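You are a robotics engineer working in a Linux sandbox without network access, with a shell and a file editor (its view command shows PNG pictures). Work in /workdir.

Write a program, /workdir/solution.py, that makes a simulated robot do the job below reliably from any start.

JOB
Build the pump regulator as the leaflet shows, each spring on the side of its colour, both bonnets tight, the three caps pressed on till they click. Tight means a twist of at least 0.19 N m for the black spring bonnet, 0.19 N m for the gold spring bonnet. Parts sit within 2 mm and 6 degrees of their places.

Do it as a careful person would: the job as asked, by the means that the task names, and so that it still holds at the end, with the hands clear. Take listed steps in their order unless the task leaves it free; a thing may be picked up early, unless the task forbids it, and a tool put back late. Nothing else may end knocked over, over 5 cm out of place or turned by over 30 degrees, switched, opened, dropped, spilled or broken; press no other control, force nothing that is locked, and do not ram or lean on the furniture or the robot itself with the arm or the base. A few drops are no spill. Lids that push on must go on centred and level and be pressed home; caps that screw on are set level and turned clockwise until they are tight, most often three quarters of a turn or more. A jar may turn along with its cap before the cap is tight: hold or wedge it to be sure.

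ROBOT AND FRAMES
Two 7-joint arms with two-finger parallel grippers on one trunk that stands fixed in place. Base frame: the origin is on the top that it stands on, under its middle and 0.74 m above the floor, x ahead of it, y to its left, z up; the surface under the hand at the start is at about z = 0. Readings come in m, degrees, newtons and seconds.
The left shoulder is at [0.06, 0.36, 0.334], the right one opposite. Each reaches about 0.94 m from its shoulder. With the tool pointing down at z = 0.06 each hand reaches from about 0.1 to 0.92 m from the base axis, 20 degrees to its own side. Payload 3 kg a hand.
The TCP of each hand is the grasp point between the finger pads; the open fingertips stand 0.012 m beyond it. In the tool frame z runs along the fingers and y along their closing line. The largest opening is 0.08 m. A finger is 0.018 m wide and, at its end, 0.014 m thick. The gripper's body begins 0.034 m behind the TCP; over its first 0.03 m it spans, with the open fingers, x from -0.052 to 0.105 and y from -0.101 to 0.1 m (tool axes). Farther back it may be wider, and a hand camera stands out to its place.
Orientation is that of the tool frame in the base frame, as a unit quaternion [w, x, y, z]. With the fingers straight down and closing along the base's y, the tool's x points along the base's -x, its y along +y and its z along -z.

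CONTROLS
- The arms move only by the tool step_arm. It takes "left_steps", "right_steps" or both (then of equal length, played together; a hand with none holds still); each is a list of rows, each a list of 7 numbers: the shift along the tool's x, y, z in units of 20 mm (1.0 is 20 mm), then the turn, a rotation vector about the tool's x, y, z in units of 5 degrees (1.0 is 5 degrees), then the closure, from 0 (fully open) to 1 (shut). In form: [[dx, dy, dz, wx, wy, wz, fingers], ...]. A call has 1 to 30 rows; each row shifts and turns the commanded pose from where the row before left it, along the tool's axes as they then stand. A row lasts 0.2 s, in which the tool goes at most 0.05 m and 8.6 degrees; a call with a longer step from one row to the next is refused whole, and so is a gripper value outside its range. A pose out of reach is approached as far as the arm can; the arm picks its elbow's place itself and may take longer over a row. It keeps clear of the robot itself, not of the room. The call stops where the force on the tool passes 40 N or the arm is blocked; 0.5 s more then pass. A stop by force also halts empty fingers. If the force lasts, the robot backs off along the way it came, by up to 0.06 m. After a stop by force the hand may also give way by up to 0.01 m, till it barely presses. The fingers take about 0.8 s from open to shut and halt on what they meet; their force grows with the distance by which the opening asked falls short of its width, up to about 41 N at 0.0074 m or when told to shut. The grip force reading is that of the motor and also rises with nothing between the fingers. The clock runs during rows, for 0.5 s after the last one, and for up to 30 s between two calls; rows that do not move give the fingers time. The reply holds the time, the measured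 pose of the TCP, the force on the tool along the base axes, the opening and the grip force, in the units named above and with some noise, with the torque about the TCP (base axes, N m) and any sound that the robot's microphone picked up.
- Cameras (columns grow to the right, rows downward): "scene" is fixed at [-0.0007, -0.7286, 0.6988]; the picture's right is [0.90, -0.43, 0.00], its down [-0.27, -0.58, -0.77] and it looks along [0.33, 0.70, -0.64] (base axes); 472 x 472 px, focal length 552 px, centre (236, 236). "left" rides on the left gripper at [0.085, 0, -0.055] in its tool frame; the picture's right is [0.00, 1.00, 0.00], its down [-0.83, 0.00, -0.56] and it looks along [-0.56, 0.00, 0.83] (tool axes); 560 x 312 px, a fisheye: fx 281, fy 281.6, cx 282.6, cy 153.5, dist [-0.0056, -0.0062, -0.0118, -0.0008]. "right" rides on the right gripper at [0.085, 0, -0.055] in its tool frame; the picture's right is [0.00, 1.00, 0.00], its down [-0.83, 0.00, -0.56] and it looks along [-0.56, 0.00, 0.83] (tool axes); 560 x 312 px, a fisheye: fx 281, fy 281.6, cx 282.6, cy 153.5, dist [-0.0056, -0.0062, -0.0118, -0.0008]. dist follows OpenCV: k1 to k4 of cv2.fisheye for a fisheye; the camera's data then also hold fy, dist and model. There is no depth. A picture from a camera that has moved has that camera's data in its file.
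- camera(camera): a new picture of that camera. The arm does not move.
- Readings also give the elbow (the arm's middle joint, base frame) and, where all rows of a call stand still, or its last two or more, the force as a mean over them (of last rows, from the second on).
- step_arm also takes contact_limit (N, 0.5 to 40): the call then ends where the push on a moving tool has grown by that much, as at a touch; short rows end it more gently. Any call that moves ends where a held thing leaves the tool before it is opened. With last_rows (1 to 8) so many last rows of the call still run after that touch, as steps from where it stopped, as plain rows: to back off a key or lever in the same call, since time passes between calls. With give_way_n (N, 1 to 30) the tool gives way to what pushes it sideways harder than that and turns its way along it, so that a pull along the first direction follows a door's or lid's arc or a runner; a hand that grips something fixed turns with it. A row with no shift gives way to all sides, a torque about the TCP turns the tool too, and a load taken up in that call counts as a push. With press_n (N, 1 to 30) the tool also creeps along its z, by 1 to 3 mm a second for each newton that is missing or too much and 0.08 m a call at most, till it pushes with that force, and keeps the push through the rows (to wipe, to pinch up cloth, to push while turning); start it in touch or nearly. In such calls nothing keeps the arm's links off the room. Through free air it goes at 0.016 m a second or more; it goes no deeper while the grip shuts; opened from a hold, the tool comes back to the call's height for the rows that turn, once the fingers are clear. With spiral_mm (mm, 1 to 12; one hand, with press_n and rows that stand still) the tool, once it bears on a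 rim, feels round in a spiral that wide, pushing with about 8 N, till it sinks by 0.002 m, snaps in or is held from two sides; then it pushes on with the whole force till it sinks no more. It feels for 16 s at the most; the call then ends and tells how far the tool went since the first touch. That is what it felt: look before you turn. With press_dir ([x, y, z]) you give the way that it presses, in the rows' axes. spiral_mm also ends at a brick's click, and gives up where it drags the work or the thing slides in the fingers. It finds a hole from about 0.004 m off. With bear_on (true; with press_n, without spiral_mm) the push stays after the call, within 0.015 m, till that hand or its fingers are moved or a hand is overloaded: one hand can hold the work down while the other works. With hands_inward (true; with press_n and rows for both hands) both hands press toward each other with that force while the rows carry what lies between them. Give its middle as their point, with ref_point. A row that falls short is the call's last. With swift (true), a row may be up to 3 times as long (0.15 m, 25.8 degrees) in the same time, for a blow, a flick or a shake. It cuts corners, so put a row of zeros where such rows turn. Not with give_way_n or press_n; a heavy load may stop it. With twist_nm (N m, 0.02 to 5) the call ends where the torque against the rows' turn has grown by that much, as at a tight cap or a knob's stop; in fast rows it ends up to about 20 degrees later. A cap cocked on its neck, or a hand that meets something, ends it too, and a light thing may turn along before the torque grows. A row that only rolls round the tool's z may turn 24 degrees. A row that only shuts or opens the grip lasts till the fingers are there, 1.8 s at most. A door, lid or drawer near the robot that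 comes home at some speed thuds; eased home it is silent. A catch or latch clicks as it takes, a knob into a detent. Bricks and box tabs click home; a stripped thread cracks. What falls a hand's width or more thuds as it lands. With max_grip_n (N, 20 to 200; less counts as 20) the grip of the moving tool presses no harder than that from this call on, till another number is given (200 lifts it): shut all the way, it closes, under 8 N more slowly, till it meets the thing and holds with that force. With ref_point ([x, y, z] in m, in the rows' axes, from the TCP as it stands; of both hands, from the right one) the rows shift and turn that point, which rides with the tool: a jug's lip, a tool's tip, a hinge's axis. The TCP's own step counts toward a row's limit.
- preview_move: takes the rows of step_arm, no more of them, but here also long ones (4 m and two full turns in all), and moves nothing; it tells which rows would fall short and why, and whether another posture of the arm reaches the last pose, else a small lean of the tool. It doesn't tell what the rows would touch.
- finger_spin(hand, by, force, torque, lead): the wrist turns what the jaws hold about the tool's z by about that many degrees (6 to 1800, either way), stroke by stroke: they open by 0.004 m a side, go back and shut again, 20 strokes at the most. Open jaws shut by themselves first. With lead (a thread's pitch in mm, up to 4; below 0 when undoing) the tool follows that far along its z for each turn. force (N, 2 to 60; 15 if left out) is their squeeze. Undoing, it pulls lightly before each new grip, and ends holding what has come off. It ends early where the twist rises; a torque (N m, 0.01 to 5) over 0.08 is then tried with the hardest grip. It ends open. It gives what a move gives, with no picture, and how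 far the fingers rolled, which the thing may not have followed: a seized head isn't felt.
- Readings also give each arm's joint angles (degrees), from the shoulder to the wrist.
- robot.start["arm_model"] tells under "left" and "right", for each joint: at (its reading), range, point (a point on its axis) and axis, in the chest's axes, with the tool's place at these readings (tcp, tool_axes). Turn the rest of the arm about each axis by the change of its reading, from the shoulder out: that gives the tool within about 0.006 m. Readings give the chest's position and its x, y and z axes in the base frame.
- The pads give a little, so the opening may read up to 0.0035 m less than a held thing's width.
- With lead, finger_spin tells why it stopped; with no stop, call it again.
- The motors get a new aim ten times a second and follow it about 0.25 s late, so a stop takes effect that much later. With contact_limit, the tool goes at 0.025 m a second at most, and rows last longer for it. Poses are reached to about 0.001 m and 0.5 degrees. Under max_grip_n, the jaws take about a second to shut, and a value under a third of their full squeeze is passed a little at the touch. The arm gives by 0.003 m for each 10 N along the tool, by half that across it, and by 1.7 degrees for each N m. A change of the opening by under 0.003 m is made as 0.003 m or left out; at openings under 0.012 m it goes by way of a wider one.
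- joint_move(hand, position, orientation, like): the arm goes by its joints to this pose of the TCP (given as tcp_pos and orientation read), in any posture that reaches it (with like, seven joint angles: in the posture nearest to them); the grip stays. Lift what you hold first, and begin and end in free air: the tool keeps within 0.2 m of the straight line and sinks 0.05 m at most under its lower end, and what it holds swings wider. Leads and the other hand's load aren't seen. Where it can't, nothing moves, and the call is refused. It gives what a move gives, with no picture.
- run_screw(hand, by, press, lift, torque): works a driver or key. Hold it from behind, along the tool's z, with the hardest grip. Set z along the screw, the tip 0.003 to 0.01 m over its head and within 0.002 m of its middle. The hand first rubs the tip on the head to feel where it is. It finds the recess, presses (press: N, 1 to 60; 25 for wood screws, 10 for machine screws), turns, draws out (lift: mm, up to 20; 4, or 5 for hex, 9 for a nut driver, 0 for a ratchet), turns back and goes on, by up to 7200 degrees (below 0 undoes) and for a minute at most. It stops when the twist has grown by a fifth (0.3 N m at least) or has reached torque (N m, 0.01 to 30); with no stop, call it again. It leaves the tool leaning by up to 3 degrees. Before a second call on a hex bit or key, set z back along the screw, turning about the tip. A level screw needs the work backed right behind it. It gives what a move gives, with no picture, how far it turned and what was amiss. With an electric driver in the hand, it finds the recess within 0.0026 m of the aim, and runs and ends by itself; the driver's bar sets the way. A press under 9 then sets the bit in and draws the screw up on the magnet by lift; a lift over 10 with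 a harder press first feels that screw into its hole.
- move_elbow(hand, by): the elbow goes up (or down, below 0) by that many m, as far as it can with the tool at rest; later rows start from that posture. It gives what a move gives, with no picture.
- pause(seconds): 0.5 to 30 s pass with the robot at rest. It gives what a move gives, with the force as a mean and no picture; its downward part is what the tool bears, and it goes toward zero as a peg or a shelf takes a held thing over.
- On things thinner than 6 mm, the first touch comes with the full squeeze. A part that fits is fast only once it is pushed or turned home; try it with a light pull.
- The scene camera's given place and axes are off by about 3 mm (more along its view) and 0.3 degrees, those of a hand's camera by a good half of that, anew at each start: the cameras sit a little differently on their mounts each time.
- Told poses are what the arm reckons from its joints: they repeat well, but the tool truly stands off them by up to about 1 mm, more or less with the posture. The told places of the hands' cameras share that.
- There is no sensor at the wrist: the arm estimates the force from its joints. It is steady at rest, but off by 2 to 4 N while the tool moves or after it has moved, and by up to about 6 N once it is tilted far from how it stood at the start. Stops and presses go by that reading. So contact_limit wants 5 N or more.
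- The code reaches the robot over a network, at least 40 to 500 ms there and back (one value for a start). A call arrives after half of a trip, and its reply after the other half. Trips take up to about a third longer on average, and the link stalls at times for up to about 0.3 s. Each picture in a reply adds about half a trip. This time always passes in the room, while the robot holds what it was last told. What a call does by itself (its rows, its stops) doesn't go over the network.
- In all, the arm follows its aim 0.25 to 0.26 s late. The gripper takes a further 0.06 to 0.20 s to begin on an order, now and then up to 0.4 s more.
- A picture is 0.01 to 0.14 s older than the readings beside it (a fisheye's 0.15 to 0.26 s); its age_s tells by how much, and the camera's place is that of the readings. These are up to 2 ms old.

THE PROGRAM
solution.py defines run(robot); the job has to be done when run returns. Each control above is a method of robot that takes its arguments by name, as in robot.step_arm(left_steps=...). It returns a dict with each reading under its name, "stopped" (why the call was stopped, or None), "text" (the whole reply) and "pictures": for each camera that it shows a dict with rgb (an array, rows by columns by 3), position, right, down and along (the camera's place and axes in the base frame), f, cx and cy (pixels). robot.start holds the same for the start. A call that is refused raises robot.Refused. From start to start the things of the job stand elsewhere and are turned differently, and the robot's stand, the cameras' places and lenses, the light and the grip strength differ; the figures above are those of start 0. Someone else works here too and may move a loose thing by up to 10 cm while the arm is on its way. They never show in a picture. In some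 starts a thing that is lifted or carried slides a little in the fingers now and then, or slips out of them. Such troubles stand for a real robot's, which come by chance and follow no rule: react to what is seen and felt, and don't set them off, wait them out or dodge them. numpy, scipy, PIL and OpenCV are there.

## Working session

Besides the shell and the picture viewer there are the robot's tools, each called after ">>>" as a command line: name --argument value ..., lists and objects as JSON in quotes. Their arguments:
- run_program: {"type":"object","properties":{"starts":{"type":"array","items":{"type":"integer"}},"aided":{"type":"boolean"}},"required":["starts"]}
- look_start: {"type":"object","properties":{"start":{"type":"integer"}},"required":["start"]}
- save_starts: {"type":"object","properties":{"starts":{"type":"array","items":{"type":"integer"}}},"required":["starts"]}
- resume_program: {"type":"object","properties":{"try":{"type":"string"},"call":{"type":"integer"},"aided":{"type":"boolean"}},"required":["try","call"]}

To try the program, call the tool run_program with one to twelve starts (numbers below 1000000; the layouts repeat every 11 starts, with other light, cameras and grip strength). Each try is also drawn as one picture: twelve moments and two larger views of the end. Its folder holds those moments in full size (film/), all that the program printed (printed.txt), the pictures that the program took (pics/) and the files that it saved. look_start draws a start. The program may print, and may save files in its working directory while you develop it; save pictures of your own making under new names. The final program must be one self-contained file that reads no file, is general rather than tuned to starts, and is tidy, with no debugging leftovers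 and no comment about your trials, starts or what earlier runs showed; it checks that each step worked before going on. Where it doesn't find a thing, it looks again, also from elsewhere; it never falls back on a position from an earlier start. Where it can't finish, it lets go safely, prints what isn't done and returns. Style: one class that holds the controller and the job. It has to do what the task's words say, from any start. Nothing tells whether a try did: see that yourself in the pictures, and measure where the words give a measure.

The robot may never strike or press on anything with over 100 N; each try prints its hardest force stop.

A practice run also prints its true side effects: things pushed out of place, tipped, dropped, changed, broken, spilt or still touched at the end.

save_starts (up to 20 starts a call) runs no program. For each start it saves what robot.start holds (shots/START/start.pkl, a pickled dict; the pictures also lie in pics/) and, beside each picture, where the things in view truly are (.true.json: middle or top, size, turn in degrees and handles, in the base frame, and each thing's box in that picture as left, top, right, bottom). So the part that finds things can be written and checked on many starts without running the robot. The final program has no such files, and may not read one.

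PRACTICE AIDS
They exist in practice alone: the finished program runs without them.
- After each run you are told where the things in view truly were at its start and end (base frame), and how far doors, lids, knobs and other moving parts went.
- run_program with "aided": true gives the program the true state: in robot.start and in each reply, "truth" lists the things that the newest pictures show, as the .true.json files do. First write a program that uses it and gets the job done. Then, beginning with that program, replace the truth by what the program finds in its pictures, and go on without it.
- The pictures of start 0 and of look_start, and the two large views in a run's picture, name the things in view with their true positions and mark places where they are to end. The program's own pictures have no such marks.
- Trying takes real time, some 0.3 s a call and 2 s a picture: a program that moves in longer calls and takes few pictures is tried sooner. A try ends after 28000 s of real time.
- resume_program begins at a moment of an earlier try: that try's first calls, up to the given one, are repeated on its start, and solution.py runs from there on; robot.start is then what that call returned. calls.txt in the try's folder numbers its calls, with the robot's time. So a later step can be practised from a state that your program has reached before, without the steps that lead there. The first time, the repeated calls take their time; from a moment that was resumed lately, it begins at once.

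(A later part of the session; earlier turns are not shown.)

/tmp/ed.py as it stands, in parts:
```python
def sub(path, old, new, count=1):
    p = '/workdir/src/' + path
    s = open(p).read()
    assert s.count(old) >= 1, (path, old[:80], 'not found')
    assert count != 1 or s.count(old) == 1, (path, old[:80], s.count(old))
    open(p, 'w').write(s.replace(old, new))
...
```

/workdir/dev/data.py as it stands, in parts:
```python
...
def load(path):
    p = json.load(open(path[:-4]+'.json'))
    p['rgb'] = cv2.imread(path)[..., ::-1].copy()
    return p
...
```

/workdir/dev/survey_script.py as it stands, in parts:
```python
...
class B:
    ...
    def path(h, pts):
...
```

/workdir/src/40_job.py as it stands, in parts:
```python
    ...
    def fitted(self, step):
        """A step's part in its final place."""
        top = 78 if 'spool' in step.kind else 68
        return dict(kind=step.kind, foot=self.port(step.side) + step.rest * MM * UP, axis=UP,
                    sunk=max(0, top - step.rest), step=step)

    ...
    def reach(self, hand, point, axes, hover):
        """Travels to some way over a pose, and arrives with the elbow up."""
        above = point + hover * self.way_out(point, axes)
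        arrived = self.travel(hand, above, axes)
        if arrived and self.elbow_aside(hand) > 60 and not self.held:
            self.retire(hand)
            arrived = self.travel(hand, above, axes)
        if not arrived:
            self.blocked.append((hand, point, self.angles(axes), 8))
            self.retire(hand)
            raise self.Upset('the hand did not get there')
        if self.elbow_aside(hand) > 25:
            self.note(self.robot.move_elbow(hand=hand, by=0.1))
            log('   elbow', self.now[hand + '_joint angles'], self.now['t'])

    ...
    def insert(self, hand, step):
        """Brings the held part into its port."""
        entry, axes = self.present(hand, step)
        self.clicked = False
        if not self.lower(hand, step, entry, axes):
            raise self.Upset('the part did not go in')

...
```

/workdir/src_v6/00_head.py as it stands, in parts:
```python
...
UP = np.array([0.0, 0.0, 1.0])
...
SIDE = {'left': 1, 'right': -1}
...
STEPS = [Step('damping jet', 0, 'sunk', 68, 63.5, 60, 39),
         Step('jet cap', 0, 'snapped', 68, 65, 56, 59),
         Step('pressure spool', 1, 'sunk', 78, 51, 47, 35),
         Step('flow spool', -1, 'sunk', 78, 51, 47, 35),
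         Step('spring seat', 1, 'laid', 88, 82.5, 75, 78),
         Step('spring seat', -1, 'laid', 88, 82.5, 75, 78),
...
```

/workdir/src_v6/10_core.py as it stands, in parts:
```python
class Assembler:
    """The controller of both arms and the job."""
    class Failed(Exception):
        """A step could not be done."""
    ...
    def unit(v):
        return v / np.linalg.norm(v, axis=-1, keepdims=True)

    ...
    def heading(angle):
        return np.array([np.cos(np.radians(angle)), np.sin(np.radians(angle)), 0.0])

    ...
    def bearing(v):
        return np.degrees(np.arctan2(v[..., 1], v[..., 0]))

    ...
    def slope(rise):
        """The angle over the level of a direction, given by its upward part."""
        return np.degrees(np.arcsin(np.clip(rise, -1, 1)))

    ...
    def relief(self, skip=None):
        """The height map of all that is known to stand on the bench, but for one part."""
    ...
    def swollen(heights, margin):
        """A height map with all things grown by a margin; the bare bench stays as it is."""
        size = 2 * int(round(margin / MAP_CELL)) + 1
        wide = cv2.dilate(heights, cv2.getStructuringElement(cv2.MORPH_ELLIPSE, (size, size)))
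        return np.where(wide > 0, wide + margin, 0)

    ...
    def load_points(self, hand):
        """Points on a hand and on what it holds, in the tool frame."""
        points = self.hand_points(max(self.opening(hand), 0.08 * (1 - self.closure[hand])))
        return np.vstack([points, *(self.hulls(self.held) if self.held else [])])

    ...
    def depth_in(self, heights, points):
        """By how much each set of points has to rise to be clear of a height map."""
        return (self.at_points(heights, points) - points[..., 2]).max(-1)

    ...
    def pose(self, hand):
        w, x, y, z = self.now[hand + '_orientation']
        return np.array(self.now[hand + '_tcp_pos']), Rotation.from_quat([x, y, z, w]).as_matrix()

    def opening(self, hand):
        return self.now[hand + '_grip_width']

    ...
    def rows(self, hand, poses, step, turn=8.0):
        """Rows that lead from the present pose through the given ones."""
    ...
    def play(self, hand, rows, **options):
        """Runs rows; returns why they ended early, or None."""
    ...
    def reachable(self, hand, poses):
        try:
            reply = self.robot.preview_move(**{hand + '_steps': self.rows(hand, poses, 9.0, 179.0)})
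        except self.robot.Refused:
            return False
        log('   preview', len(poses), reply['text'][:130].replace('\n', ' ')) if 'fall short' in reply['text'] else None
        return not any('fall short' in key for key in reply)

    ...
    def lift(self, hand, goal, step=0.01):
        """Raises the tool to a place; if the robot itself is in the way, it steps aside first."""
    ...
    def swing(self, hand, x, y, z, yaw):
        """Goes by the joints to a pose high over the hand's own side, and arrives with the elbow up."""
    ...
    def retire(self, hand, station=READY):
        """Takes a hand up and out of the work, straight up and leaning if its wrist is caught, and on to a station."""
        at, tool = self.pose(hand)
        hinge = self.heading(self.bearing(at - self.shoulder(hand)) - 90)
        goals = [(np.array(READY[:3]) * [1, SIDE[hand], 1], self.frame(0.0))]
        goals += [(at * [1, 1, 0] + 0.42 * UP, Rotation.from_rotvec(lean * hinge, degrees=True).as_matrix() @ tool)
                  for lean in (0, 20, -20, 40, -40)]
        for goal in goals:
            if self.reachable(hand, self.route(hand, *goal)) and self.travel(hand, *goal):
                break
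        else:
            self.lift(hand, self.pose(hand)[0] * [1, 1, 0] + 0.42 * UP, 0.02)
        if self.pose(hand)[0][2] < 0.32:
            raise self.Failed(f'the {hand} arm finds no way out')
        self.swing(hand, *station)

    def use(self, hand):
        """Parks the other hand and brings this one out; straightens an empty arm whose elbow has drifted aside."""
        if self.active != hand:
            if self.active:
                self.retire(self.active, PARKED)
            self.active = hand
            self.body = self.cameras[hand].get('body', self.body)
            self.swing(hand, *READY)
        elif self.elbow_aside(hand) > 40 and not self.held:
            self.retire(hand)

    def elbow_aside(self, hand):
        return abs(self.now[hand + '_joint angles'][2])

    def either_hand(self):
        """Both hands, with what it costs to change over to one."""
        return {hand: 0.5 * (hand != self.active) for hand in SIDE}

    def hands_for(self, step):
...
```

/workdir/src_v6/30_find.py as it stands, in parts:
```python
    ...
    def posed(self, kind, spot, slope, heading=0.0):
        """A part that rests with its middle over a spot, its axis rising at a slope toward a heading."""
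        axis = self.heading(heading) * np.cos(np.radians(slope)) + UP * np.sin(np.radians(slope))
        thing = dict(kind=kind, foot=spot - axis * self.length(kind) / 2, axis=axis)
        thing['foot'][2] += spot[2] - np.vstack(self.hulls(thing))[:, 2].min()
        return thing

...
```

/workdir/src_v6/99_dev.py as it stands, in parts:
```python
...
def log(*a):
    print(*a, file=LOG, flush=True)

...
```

```bash
cd /workdir && grep -n -E " (115[5-9]|116[0-3]|117[0-3])\.[0-9] s" runs/055_start159/calls.txt | head -20; grep -c . runs/055_start159/calls.txt; grep -n step_arm runs/055_start159/calls.txt | tail -25 | tr '\n' ';'; sed -n 196,216p src/10_core.py
```

```text
660:660 1158.3 s step_arm
661:661 1159.3 s move_elbow
662:662 1160.5 s step_arm
663:663 1161.7 s pause
664:664 1161.9 s camera
665:665 1163.0 s step_arm
670:670 1170.2 s step_arm
671:671 1172.3 s step_arm
672:672 1172.6 s preview_move
673:673 1172.8 s preview_move
674:674 1173.0 s preview_move
675:675 1173.3 s preview_move
676:676 1173.5 s preview_move
677:677 1173.8 s preview_move
910
657:657 1149.1 s step_arm;658:658 1151.2 s step_arm;660:660 1158.3 s step_arm;662:662 1160.5 s step_arm;665:665 1163.0 s step_arm;666:666 1164.9 s step_arm;669:669 1168.4 s step_arm;670:670 1170.2 s step_arm;671:671 1172.3 s step_arm;694:694 1178.4 s step_arm;695:695 1179.3 s step_arm;772:772 1207.1 s step_arm;773:773 1208.9 s step_arm;774:774 1211.7 s step_arm;775:775 1212.8 s step_arm;776:776 1213.9 s step_arm;777:777 1215.4 s step_arm;778:778 1216.5 s step_arm;790:790 1220.8 s step_arm;797:797 1223.1 s step_arm;798:798 1224.0 s step_arm;837:837 1232.9 s step_arm;838:838 1233.8 s step_arm;877:877 1242.7 s step_arm;878:878 1243.6 s step_arm;        for piece in sorted(pieces, key=lambda corners: corners[:, 2].max()):
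            outline = cv2.convexHull(np.ascontiguousarray(self.cells(piece)[:, ::-1]))
            cv2.fillConvexPoly(heights, outline, float(piece[:, 2].max()))
        return heights

    def relief(self, skip=None):
        """The height map of all that is known to stand on the bench, but for one part."""
        pieces = self.fixed_pieces()
        for thing in self.things:
            if thing is not skip:
                pieces += self.hulls(thing)
        if self.leaflet:
            pieces += [self.block(self.leaflet, (x, 200), (-213, 213), (0, min(270, (x + 6) * 1.45)))
                       for x in range(-2, 196, 4)]
        return self.height_map(pieces)

    @staticmethod
    def swollen(heights, margin):
        """A height map with all things grown by a margin; the bare bench stays as it is."""
        size = 2 * int(round(margin / MAP_CELL)) + 1
        wide = cv2.dilate(heights, cv2.getStructuringElement(cv2.MORPH_ELLIPSE, (size, size)))
```

```bash
cd /workdir && cat > /tmp/e5.py <<'E'
import sys; sys.path.insert(0,'/tmp')
from ed import *
sub('10_core.py', """            self.lift(hand, self.pose(hand)[0] * [1, 1, 0] + 0.42 * UP, 0.02)
        if self.pose(hand)[0][2] < 0.32:
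            raise self.Failed(f'the {hand} arm finds no way out')
        self.swing(hand, *station)
""", """            self.lift(hand, self.pose(hand)[0] * [1, 1, 0] + 0.42 * UP, 0.02)
        if self.pose(hand)[0][2] < 0.32:
            self.rear(hand)
        if self.pose(hand)[0][2] < 0.32:
            raise self.Failed(f'the {hand} arm finds no way out')
        self.swing(hand, *station)

    def rear(self, hand):
        \"\"\"Turns the whole arm up about its shoulder, which asks nothing of a wrist that is at its end.\"\"\"
        (at, tool), pivot = self.pose(hand), self.chain[hand]['points'][1]
        room, shares = self.swollen(self.relief(), 0.004), np.linspace(0, 1, 13)[1:, None]
        rise = (10 - self.slope(self.unit(at - pivot)[2])) * self.heading(self.bearing(at - pivot) - 90)
        for veer in (0, 25, -25, 50, -50):
            turns = (Rotation.from_rotvec(shares * veer * SIDE[hand] * UP, degrees=True)
                     * Rotation.from_rotvec(shares * rise, degrees=True)).as_matrix()
            places, frames = pivot + turns @ (at - pivot), turns @ tool
            cloud = places[:, None] + self.load_points(hand) @ frames.transpose(0, 2, 1)
            if self.depth_in(room, cloud).max() < 0 and self.reachable(hand, list(zip(places, frames))):
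                self.play(hand, self.rows(hand, zip(places, frames), 0.03))
                log('   reared', veer, self.pose(hand)[0], self.now[hand + '_joint angles'], self.now['stopped'])
                return
""")
E
python3 /tmp/e5.py && cat > src/exp12.py <<'E'


def run(robot):
    import pickle
    a = Assembler(robot)
    st = pickle.load(open('/workdir/runs/055_start159/s092_pick.pkl', 'rb'))['state'] if False else None
    h = a.active = 'right'
    print(a.chain[h]['points'][:3], robot.start[h + '_joint angles'], a.pose(h)[0])
    a.body = dict(centre=np.array([0.32, 0.03, 0.0]), yaw=0.0)
    a.leaflet = dict(centre=np.array([0.47, 0.018, 0.0]), yaw=1.0)
    a.things = [a.fitted(s) for s in STEPS[:10]] + [a.posed('black spring bonnet', np.array([0.456, -0.35, 0]), 90)]
    a.closure[h] = 1 - a.opening(h) / 0.08
    a.retire(h)
    print(''.join(l for l in open('log.txt') if 'preview' not in l)[-2500:])
E
grep leaflet runs/055_start159/log.txt; grep -n "at=\|'at'" src/10_core.py | head -3; ./build.sh src/exp12.py
```

```text
leaflet {'centre': array([0.4742, 0.0123, 0.    ]), 'yaw': np.float64(1.2429988534532166)}
116:        return dict(zero=np.radians(model['at']), limits=np.radians(np.add(model['range'], [4, -4])),
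```

>>> resume_program --try "055_start159" --call 778 --aided true

```text
start 159: the program ran to its end; ended at 1237 s after 43 calls; force stops 1, the hardest at 40 N; side effects: none; picture: runs/056_start159/film.png
truly, at the start (base frame, m): pressure spool middle [0.098, -0.094, 0.033], turned -92.0 degrees; spring seat middle [0.212, 0.038, 0.008], turned 122.0 degrees; red regulator spring middle [0.208, 0.094, 0.018], turned -122.0 degrees; spring guide middle [0.246, -0.24, 0.011], turned -9.0 degrees; flow spool middle [0.434, 0.412, 0.027], turned -11.0 degrees; spring seat middle [0.02, -0.116, 0.008], turned -58.0 degrees; green regulator spring middle [0.052, 0.199, 0.018], turned 143.0 degrees; spring guide middle [0.129, 0.032, 0.011], turned 46.0 degrees; damping jet middle [0.068, 0.116, 0.009], turned 5.0 degrees; black spring bonnet middle [0.446, -0.382, 0.017], turned 49.0 degrees; red tamper cap middle [0.377, 0.358, 0.009], turned -30.0 degrees; gold spring bonnet middle [0.363, 0.21, 0.019], turned -112.0 degrees; green tamper cap middle [0.319, -0.093, 0.009], turned -54.0 degrees; jet cap middle [0.389, 0.004, 0.012], turned -16.0 degrees; regulator leaflet middle [0.568, 0.018, 0.133], turned -89.0 degrees
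truly, at the end (base frame, m): spring seat middle [0.32, -0.018, 0.086], turned -109.0 degrees; red regulator spring middle [0.319, 0.078, 0.105], turned -124.0 degrees; spring guide middle [0.319, 0.078, 0.122], turned 51.0 degrees; flow spool middle [0.32, -0.018, 0.062], turned -78.0 degrees; spring seat middle [0.32, 0.078, 0.086], turned -49.0 degrees; green regulator spring middle [0.319, -0.018, 0.105], turned 60.0 degrees; spring guide middle [0.32, -0.019, 0.122], turned -115.0 degrees; black spring bonnet middle [0.456, -0.35, 0.042], turned 20.0 degrees; red tamper cap middle [0.377, 0.358, 0.009], turned -30.0 degrees; gold spring bonnet middle [0.363, 0.21, 0.019], turned -112.0 degrees; green tamper cap middle [0.319, -0.093, 0.009], turned -54.0 degrees; jet cap middle [0.32, 0.03, 0.071], turned -6.0 degrees
[[ 0.06   -0.3599  0.3339]
 [ 0.06   -0.3599  0.3339]
 [-0.0877 -0.3472  0.613 ]] [-15.6, 24.5, 21.6, 124.4, 163.4, -32.8, -161.8] [ 0.4538 -0.3497  0.1058]
   sidestep [ 0.4508 -0.3504  0.1211] right hand out of reach, approached as far as the arm can
   reared 0 [ 0.4975 -0.3488  0.411 ] [-154.0, 20.0, 163.5, 126.6, 161.2, -32.9, -159.2] None
swing right [-11.7, -29.4, -0.2, 143.6, -0.2, 65.8, -11.8] None 1236.4
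```

```bash
cd /workdir && cat > /tmp/e6.py <<'E'
import sys; sys.path.insert(0,'/tmp')
from ed import *
sub('10_core.py', """        elif self.elbow_aside(hand) > 40 and not self.held:
""", """        elif self.cramped(hand, 40):
""")
sub('10_core.py', '''        """Parks the other hand and brings this one out; straightens an empty arm whose elbow has drifted aside."""''',
 '''        """Parks the other hand and brings this one out; straightens its arm if that is cramped."""''')
sub('10_core.py', """        return abs(self.now[hand + '_joint angles'][2])
""", """        return abs(self.now[hand + '_joint angles'][2])

    def cramped(self, hand, aside):
        \"\"\"Tells whether an empty arm's elbow has drifted aside by so many degrees, or its wrist has flipped over.\"\"\"
        return not self.held and (self.elbow_aside(hand) > aside or abs(self.now[hand + '_joint angles'][4]) > 145)
""")
sub('40_job.py', """        if arrived and self.elbow_aside(hand) > 60 and not self.held:
""", """        if arrived and self.cramped(hand, 60):
""")
E
python3 /tmp/e6.py && ./build.sh && grep -B32 -A14 "set down 13.7" runs/055_start159/log.txt | grep -v preview | cut -c1-230; echo; echo ======; grep -B12 -A12 "set down 4.2" runs/055_start154/log.txt | grep -v preview | cut -c1-230
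```

```text
         truth green tamper cap upright [ 0.3184 -0.0929  0.009 ] err [-0.6  0.1  0. ] tilt 0 age 0
         truth gold spring bonnet lying [0.3626 0.2092 0.0194] err [-0.4 -0.8  0.4] tilt 89 age 0
         truth black spring bonnet lying [ 0.4464 -0.3817  0.0174] err [0.4 0.3 0.4] tilt 89 age 0
         truth spring guide upright [0.1273 0.0316 0.0105] err [-1.7 -0.4 -0.5] tilt 0 age 0
         truth spring guide upright [ 0.2448 -0.2417  0.0105] err [-1.2 -1.7 -0.5] tilt 0 age 0
         truth green regulator spring lying [0.1246 0.1454 0.01  ] err [-1.4  0.4  0. ] tilt 90 age 0
  try 3.7 right [0.1246 0.1518 0.0164] [-89.  20.   0.] 0.044
  try 5.4 right [0.1231 0.1518 0.0204] [-89.  20.   8.] 0.032
  try 2.1 right [0.1246 0.1518 0.0168] [-89.  27.   0.] 0.044
  try 11.0 right [0.1246 0.1518 0.014 ] [91.  0.  0.] 0.044
chosen after 3
travel right [0.1246 0.1518 0.074 ] [91.  0.  0.] top 0.141 miss 0.0006 None [87.5, 22.0, -4.3, 133.7, 4.0, 24.4, -10.9]
  [pic 71 view_from_above t=864.4]
   rivals 0.84 [0.45, 0.84, 0.44, 0.75]
   confirm green regulator spring fit 0.98 seen 0.99 edges 0.84 [-0.1  0.2  0. ]
         truth green regulator spring lying [0.1245 0.1456 0.01  ] err [-1.5  0.6  0. ] tilt 90 age 0
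   arrived 0.028 [ 0.3 -0.  -0.6]
  [pic 72 pick t=871.1]
   rivals 0.83 [0.35, 0.83, 0.34, 0.57]
   confirm green regulator spring fit 0.99 seen 0.99 edges 0.83 [0.  0.3 0. ]
         truth green regulator spring lying [0.1246 0.1459 0.01  ] err [-1.4  0.9  0. ] tilt 90 age 0
   arrived 0.0 [-0.1  0.5 -0.1]
   shut [0.1243 0.1528 0.0136] F [-0.9 -0.6  0.2] T [0.0, -0.24, 0.22] w 0.0186 43.2 None t 875.4
  try 1.3 right [0.2031 0.14   0.0136] [180.   0.   0.] 0.0343
chosen after 25
travel right [0.2031 0.14   0.0486] [-180.    0.    0.] top 0.074 miss 0.001 None [61.6, 26.7, 10.9, 131.7, -12.7, 22.6, -96.9]
   arrived 0.01 [0.1 0.4 6.5]
   arrived -0.006 [ 0.2  0.6 19.9]
   arrived -0.006 [ 0.3  0.8 19.7]
   set down 13.7 [0.2034 0.1408 0.0273] F [ 0.3 -0.9  0.5] T [-0.05, -0.09, 0.08] w 0.0183 43.3 stopped in row 3 (right hand): the force on the tool changed by as much as was asked; the commanded pose now lies on the row's line, a
  try 1.5 right [0.2038 0.1408 0.0168] [-180.  -45.    0.] 0.044
chosen after 0
travel right [0.2038 0.1408 0.0768] [-180.  -45.    0.] top 0.091 miss 0.0004 None [95.3, 25.9, -11.8, 129.1, -67.3, 43.7, -37.1]
  [pic 73 view_from_above t=903.6]
   rivals 0.83 [0.47, 0.83, 0.46, 0.82]
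   confirm green regulator spring fit 0.96 seen 0.98 edges 0.83 [ 0.4 -0.7  0. ]
         truth green regulator spring lying [0.2107 0.1401 0.01  ] err [-1.3  0.1  0. ] tilt 90 age 0
   arrived 0.028 [ 0.  -0.  -0.4]
  [pic 74 pick t=907.3]
   rivals 0.81 [0.42, 0.81, 0.43, 0.79]
   confirm green regulator spring fit 0.97 seen 0.98 edges 0.81 [-0. -0.  0.]
         truth green regulator spring lying [0.2107 0.1401 0.01  ] err [-1.3  0.1  0. ] tilt 90 age 0
   arrived 0.0 [-0.6 -0.3 -0. ]
   shut [0.2035 0.1397 0.0167] F [-1.2  0.7 -0.3] T [-0.12, -0.17, 0.29] w 0.0189 42.9 None t 911.0

======
   rivals 0.9 [0.54, 0.54, 0.73, 0.63, 0.9, 0.54]
   confirm jet cap fit 0.99 seen 1.0 edges 0.9 [-0.1 -0.1  0. ]
         truth jet cap lying [0.384  0.109  0.0117] err [1.  0.  0.7] tilt 105 age 0
   arrived 0.0 [ 0.4  0.2 -0. ]
   shut [0.3767 0.1208 0.0169] F [-0.4 -3.2  2.5] T [0.29, 0.28, 0.33] w 0.0168 24.1 None t 355.0
  try 0.9 right [0.3546 0.1077 0.0266] [210.  40.   0.] 0.032799999999999996
chosen after 0
travel right [0.3546 0.1077 0.0616] [-150.   40.    0.] top 0.076 miss 0.0006 None [31.4, 49.1, 25.9, 91.5, -3.1, 80.3, -152.7]
   elbow [36.6, 47.4, 19.5, 91.7, 1.6, 80.2, -155.8] 364.8
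   arrived 0.01 [-0.  -0.4  0. ]
   arrived -0.006 [ 0.6 -0.4 10. ]
   arrived -0.006 [-0.   0.  10.2]
   set down 4.2 [0.3546 0.1077 0.0308] F [2.  1.2 1.8] T [-0.07, 0.15, 0.13] w 0.0168 24.1 stopped in row 3 (right hand): the force on the tool changed by as much as was asked; the commanded pose now lies on the row's line, as far
  try 0.0 right [0.3525 0.1064 0.0245] [30  0  0] 0.04
chosen after 0
travel right [0.3525 0.1064 0.0845] [30.  0.  0.] top 0.091 miss 0.0009 None [85.7, 27.5, -26.2, 126.0, 22.8, 30.9, 12.2]
   elbow [76.4, 25.7, -17.4, 126.5, 14.6, 29.5, 17.7] 382.0
  [pic 40 view_from_above t=384.3]
   rivals 0.89 [0.89, 0.79, 0.68, 0.52, 0.57, 0.51]
   confirm jet cap fit 0.99 seen 1.0 edges 0.89 [-1.5 -2.7  0. ]
         truth jet cap upright [0.351  0.1036 0.0115] err [ 1.  -0.4 -0.5] tilt 0 age 0
   flip 0.89 0.76
UPSET the part lies a little otherwise
  try 0.0 right [0.351  0.1036 0.0245] [30  0  0] 0.04
chosen after 0
```

```bash
cd /workdir && grep -B14 -A26 "TOUCH" runs/055_start153/log.txt | grep -v preview | cut -c1-230; echo ====; grep -B2 -A3 "sits spring guide 0.24" runs/055_start152/log.txt | cut -c1-200; grep -h "eased" runs/055*/log.txt | cut -c1-110 | head -40; grep -c CLINGS runs/055*/log.txt
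```

```text
===== green regulator spring -1 494.8
  try 6.8 left [0.2791 0.4768 0.033 ] [180  33   0] 0.036000000000000004
chosen after 0
travel left [0.2791 0.4768 0.093 ] [180.  33.   0.] top 0.16 miss 0.0015 None [-8.9, -0.8, -13.2, 162.4, -15.3, 50.3, -188.9]
  [pic 54 view_from_above t=506.1]
   rivals 0.87 [0.87, 0.6, 0.67, 0.54]
   confirm green regulator spring fit 0.99 seen 0.98 edges 0.87 [-0.5 -0.4  0. ]
         truth green regulator spring upright [0.2786 0.4764 0.018 ] err [-0.4  0.4  0. ] tilt 0 age 0
   arrived 0.028 [-0.8  0.1 -0.5]
  [pic 55 pick t=510.2]
   rivals 0.79 [0.79, 0.5, 0.56, 0.59]
   confirm green regulator spring fit 0.98 seen 0.98 edges 0.79 [-0.2  0.   0. ]
         truth green regulator spring upright [0.2784 0.4764 0.018 ] err [-0.6  0.4  0. ] tilt 0 age 0
   arrived 0.0 [ 1.3 -0.2  2.7]
   TOUCH [0.2797 0.4762 0.0357] F [2.9 1.  1.5] T [0.0, 0.03, 0.12] w 0.0358 0.1 stopped in row 6 (left hand): the force on the tool changed by as much as was asked; the commanded pose now lies on the row's line, as far along as t
UPSET the grasp missed
look round [0.2784 0.4764 0.018 ]
travel left [0.44 0.44 0.36] [-0.  0.  0.] top 0.36 miss 0.0012 None [-38.0, -31.8, 23.1, 143.2, 12.8, 67.2, -22.9]
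swing left [-77.7, -13.9, -1.5, 126.9, 0.0, 66.9, -34.4] None 523.1
swing right [-11.6, -29.7, -0.2, 143.9, -0.1, 65.5, -11.4] None 525.7
  try 1.3 right [0.2923 0.3976 0.14  ] [100   0   0] 0.08
  try 3.1 right [0.2923 0.3976 0.17  ] [100   0   0] 0.08
  try 5.5 right [0.2923 0.3976 0.21  ] [100   0   0] 0.08
  try 2.7 right [0.2645 0.3976 0.14  ] [80  0  0] 0.08
  try 6.9 right [0.2645 0.3976 0.21  ] [80  0  0] 0.08
  try 4.5 right [0.2645 0.3976 0.17  ] [80  0  0] 0.08
travel right [ 0.44 -0.44  0.36] [-0.  0.  0.] top 0.36 miss 0.0005 None [-11.5, -29.4, -0.5, 143.6, 0.0, 66.0, -12.2]
swing right [-11.5, -29.4, -0.5, 143.6, 0.0, 66.0, -12.2] None 528.5
  try 1.3 right [0.2923 0.3976 0.14  ] [100   0   0] 0.08
  try 3.1 right [0.2923 0.3976 0.17  ] [100   0   0] 0.08
  try 5.5 right [0.2923 0.3976 0.21  ] [100   0   0] 0.08
  try 2.7 right [0.2645 0.3976 0.14  ] [80  0  0] 0.08
====
   elbow [17.0, -18.3, 28.9, 163.1, 16.5, 34.1, 30.8] 805.0
  [pic 64 present t=806.3]
   sits spring guide 0.24 [ 0.  -0.4  4.9] w 0.0196 0.0196
         truth spring guide upright [ 0.3205 -0.1184  0.161 ] err [-0.5  0.6  0. ] tilt 0 age 0
   shows green regulator spring 0.88 [np.float64(0.93)]
   peck (0, 0) sunk 12.3 of 6.5 [ 0.3219 -0.118   0.1359] F [-0.7  1.1  3. ] T [-0.21, -0.03, -0.07] w 0.0196 38.8 stopped in row 10 (right hand): the force on the tool changed by as much as was asked
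   eased [0.3214 0.1298 0.0834] F [3.8 3.1 4.3] T [-0.05, 0.06, 0.08] w 0.0167 42.9 None t 302.0
   eased [0.3202 0.1775 0.1554] F [-0.4  2.5  3.1] T [-0.12, -0.01, -0.02] w 0.0199 43.1 None t 1261.6
   eased [0.3199 0.0817 0.156 ] F [0.8 0.3 1.6] T [-0.21, -0.11, -0.12] w 0.0234 42.9 None t 1336.7
   eased [0.3208 0.1302 0.0844] F [0.8 1.4 5.5] T [0.31, -0.01, -0.06] w 0.0167 42.0 None t 296.3
   eased [0.32   0.178  0.1563] F [-3.   0.3  3.2] T [0.29, -0.06, 0.31] w 0.02 42.2 None t 1133.7
   eased [0.3201 0.082  0.1563] F [-0.3 -0.9  3.4] T [0.2, 0.07, 0.21] w 0.0238 42.0 None t 1169.0
   eased [0.3206 0.03   0.0837] F [0.4 1.2 3.7] T [0.08, 0.28, 0.22] w 0.0167 30.8 None t 321.1
   eased [0.3211 0.078  0.1558] F [ 1.2 -0.1  3.2] T [0.06, -0.01, 0.14] w 0.0201 31.1 None t 1169.2
   eased [ 0.3203 -0.0181  0.1549] F [-0.7  0.1  3.3] T [0.03, 0.03, 0.25] w 0.0238 31.4 None t 1222.6
   eased [ 0.3208 -0.0699  0.0833] F [ 1.5 -1.   2.1] T [0.01, -0.17, -0.22] w 0.0166 38.5 None t 337.5
   eased [ 0.3198 -0.0217  0.1551] F [-1.2  2.9  2.7] T [0.1, -0.18, -0.07] w 0.02 39.0 None t 1281.8
   eased [ 0.321  -0.1182  0.156 ] F [-1.6  0.3  3.3] T [-0.24, -0.09, -0.01] w 0.0238 38.9 None t 1348.7
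   eased [0.3206 0.0799 0.0831] F [ 0.3 -2.   1.7] T [0.41, -0.04, 0.05] w 0.0168 29.5 None t 276.1
   eased [0.3206 0.1279 0.156 ] F [-0.1 -2.6  2.6] T [0.39, 0.09, 0.08] w 0.0203 30.0 None t 1168.3
   eased [0.321  0.0318 0.1568] F [ 3.6 -3.5  3.4] T [0.14, -0.07, -0.01] w 0.0238 30.4 None t 1216.8
   eased [ 0.3207 -0.0699  0.0825] F [ 0.6 -1.7  0.3] T [0.19, 0.03, 0.23] w 0.0168 24.1 None t 419.4
   eased [ 0.3217 -0.0218  0.1537] F [ 2.5 -0.2  1.9] T [0.27, 0.11, 0.32] w 0.0203 23.8 None t 1323.7
   eased [ 0.3204 -0.1183  0.1567] F [-0.1 -0.1  1.9] T [0.03, -0.13, -0.03] w 0.0238 23.5 None t 1381.8
   eased [ 0.3207 -0.0703  0.0864] F [-3.4 -0.9  4.2] T [0.06, -0.19, 0.37] w 0.0167 37.5 None t 320.0
   eased [ 0.3205 -0.0221  0.1558] F [-0.2 -0.2  1.4] T [0.08, -0.13, 0.41] w 0.0202 38.6 None t 1266.0
   eased [ 0.3155 -0.1182  0.1565] F [ 1.2 -3.3  2.8] T [-0.13, 0.0, 0.23] w 0.0236 37.9 None t 1313.3
   eased [0.3209 0.1295 0.0835] F [-0.7 -2.5  3.6] T [0.04, -0.26, -0.08] w 0.0167 43.4 None t 295.7
   eased [0.3174 0.1777 0.156 ] F [ 1.5 -4.9  2.4] T [0.02, -0.01, -0.09] w 0.0201 42.6 None t 1182.9
   eased [0.3208 0.0815 0.1564] F [-1.9  0.   2.4] T [-0.16, -0.19, -0.08] w 0.0232 42.6 None t 1253.4
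   eased [0.3203 0.13   0.0834] F [-0.1 -0.8  1.7] T [0.01, 0.02, 0.17] w 0.0166 28.5 None t 371.1
   eased [0.3214 0.1782 0.1541] F [ 2.7 -2.6  2.4] T [0.44, -0.11, 0.06] w 0.0204 28.1 None t 1515.6
   eased [0.3211 0.0821 0.1569] F [-0.1  0.7  1.8] T [-0.08, -0.05, -0.01] w 0.0237 28.0 None t 1581.9
   eased [0.321  0.1295 0.0835] F [0.1 0.8 1.9] T [-0.09, -0.01, -0.02] w 0.0164 34.7 None t 268.9
   eased [0.3174 0.1784 0.1578] F [-0.5  0.9  2.7] T [-0.15, -0.17, -0.13] w 0.0202 34.9 None t 1212.8
   eased [0.3204 0.0821 0.1561] F [-0.5  0.2  3.3] T [0.01, -0.14, -0.07] w 0.0236 35.5 None t 1246.7
   eased [0.3196 0.0302 0.0835] F [-1.1 -1.6  2.8] T [0.11, -0.17, 0.18] w 0.0165 42.3 None t 298.3
   eased [0.3211 0.1301 0.0832] F [0.4 3.2 1.7] T [0.0, 0.01, 0.06] w 0.0166 41.3 None t 327.9
   eased [0.3198 0.1787 0.156 ] F [-1.2 -1.1  2.9] T [-0.02, -0.03, 0.26] w 0.0202 41.2 None t 1265.8
   eased [0.3207 0.0824 0.1567] F [0.3 1.  1.8] T [-0.06, 0.05, 0.17] w 0.0234 41.0 None t 1340.5
runs/055_start149/log.txt:0
runs/055_start150/log.txt:0
runs/055_start151/log.txt:0
runs/055_start152/log.txt:0
runs/055_start153/log.txt:0
runs/055_start154/log.txt:0
runs/055_start155/log.txt:0
runs/055_start156/log.txt:0
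runs/055_start157/log.txt:0
runs/055_start158/log.txt:0
runs/055_start159/log.txt:0
runs/055_start160/log.txt:0
```

```bash
cd /workdir && cp -r src src_v7 && ls && wc -l src/* && cat final.py
```

```text
__pycache__
build.sh
dev
final.py
pics
runs
shots
solution.py
src
src_v1
src_v2
src_v3
src_v4
src_v5
src_v6
src_v7
start0
    96 src/00_head.py
   689 src/10_core.py
   205 src/20_see.py
   296 src/30_find.py
   593 src/40_job.py
    35 src/99_dev.py
    15 src/exp1.py
     8 src/exp10.py
    59 src/exp11.py
    14 src/exp12.py
    33 src/exp2.py
    24 src/exp3.py
    22 src/exp4.py
    23 src/exp5.py
    51 src/exp6.py
     8 src/exp7.py
    10 src/exp8.py
    10 src/exp9.py
   162 src/proto.py
  2353 total
"""Builds the final solution.py: the sources without the development log lines."""
import glob, re, sys
text = ''.join(open(f).read() for f in sorted(glob.glob('/workdir/src/[0-8]*.py')))
lines = [l for l in text.split('\n') if not re.match(r'\s*(log|tell|state|keep)\(', l)]
open(sys.argv[1] if len(sys.argv) > 1 else '/workdir/solution.py', 'w').write('\n'.join(lines))
```

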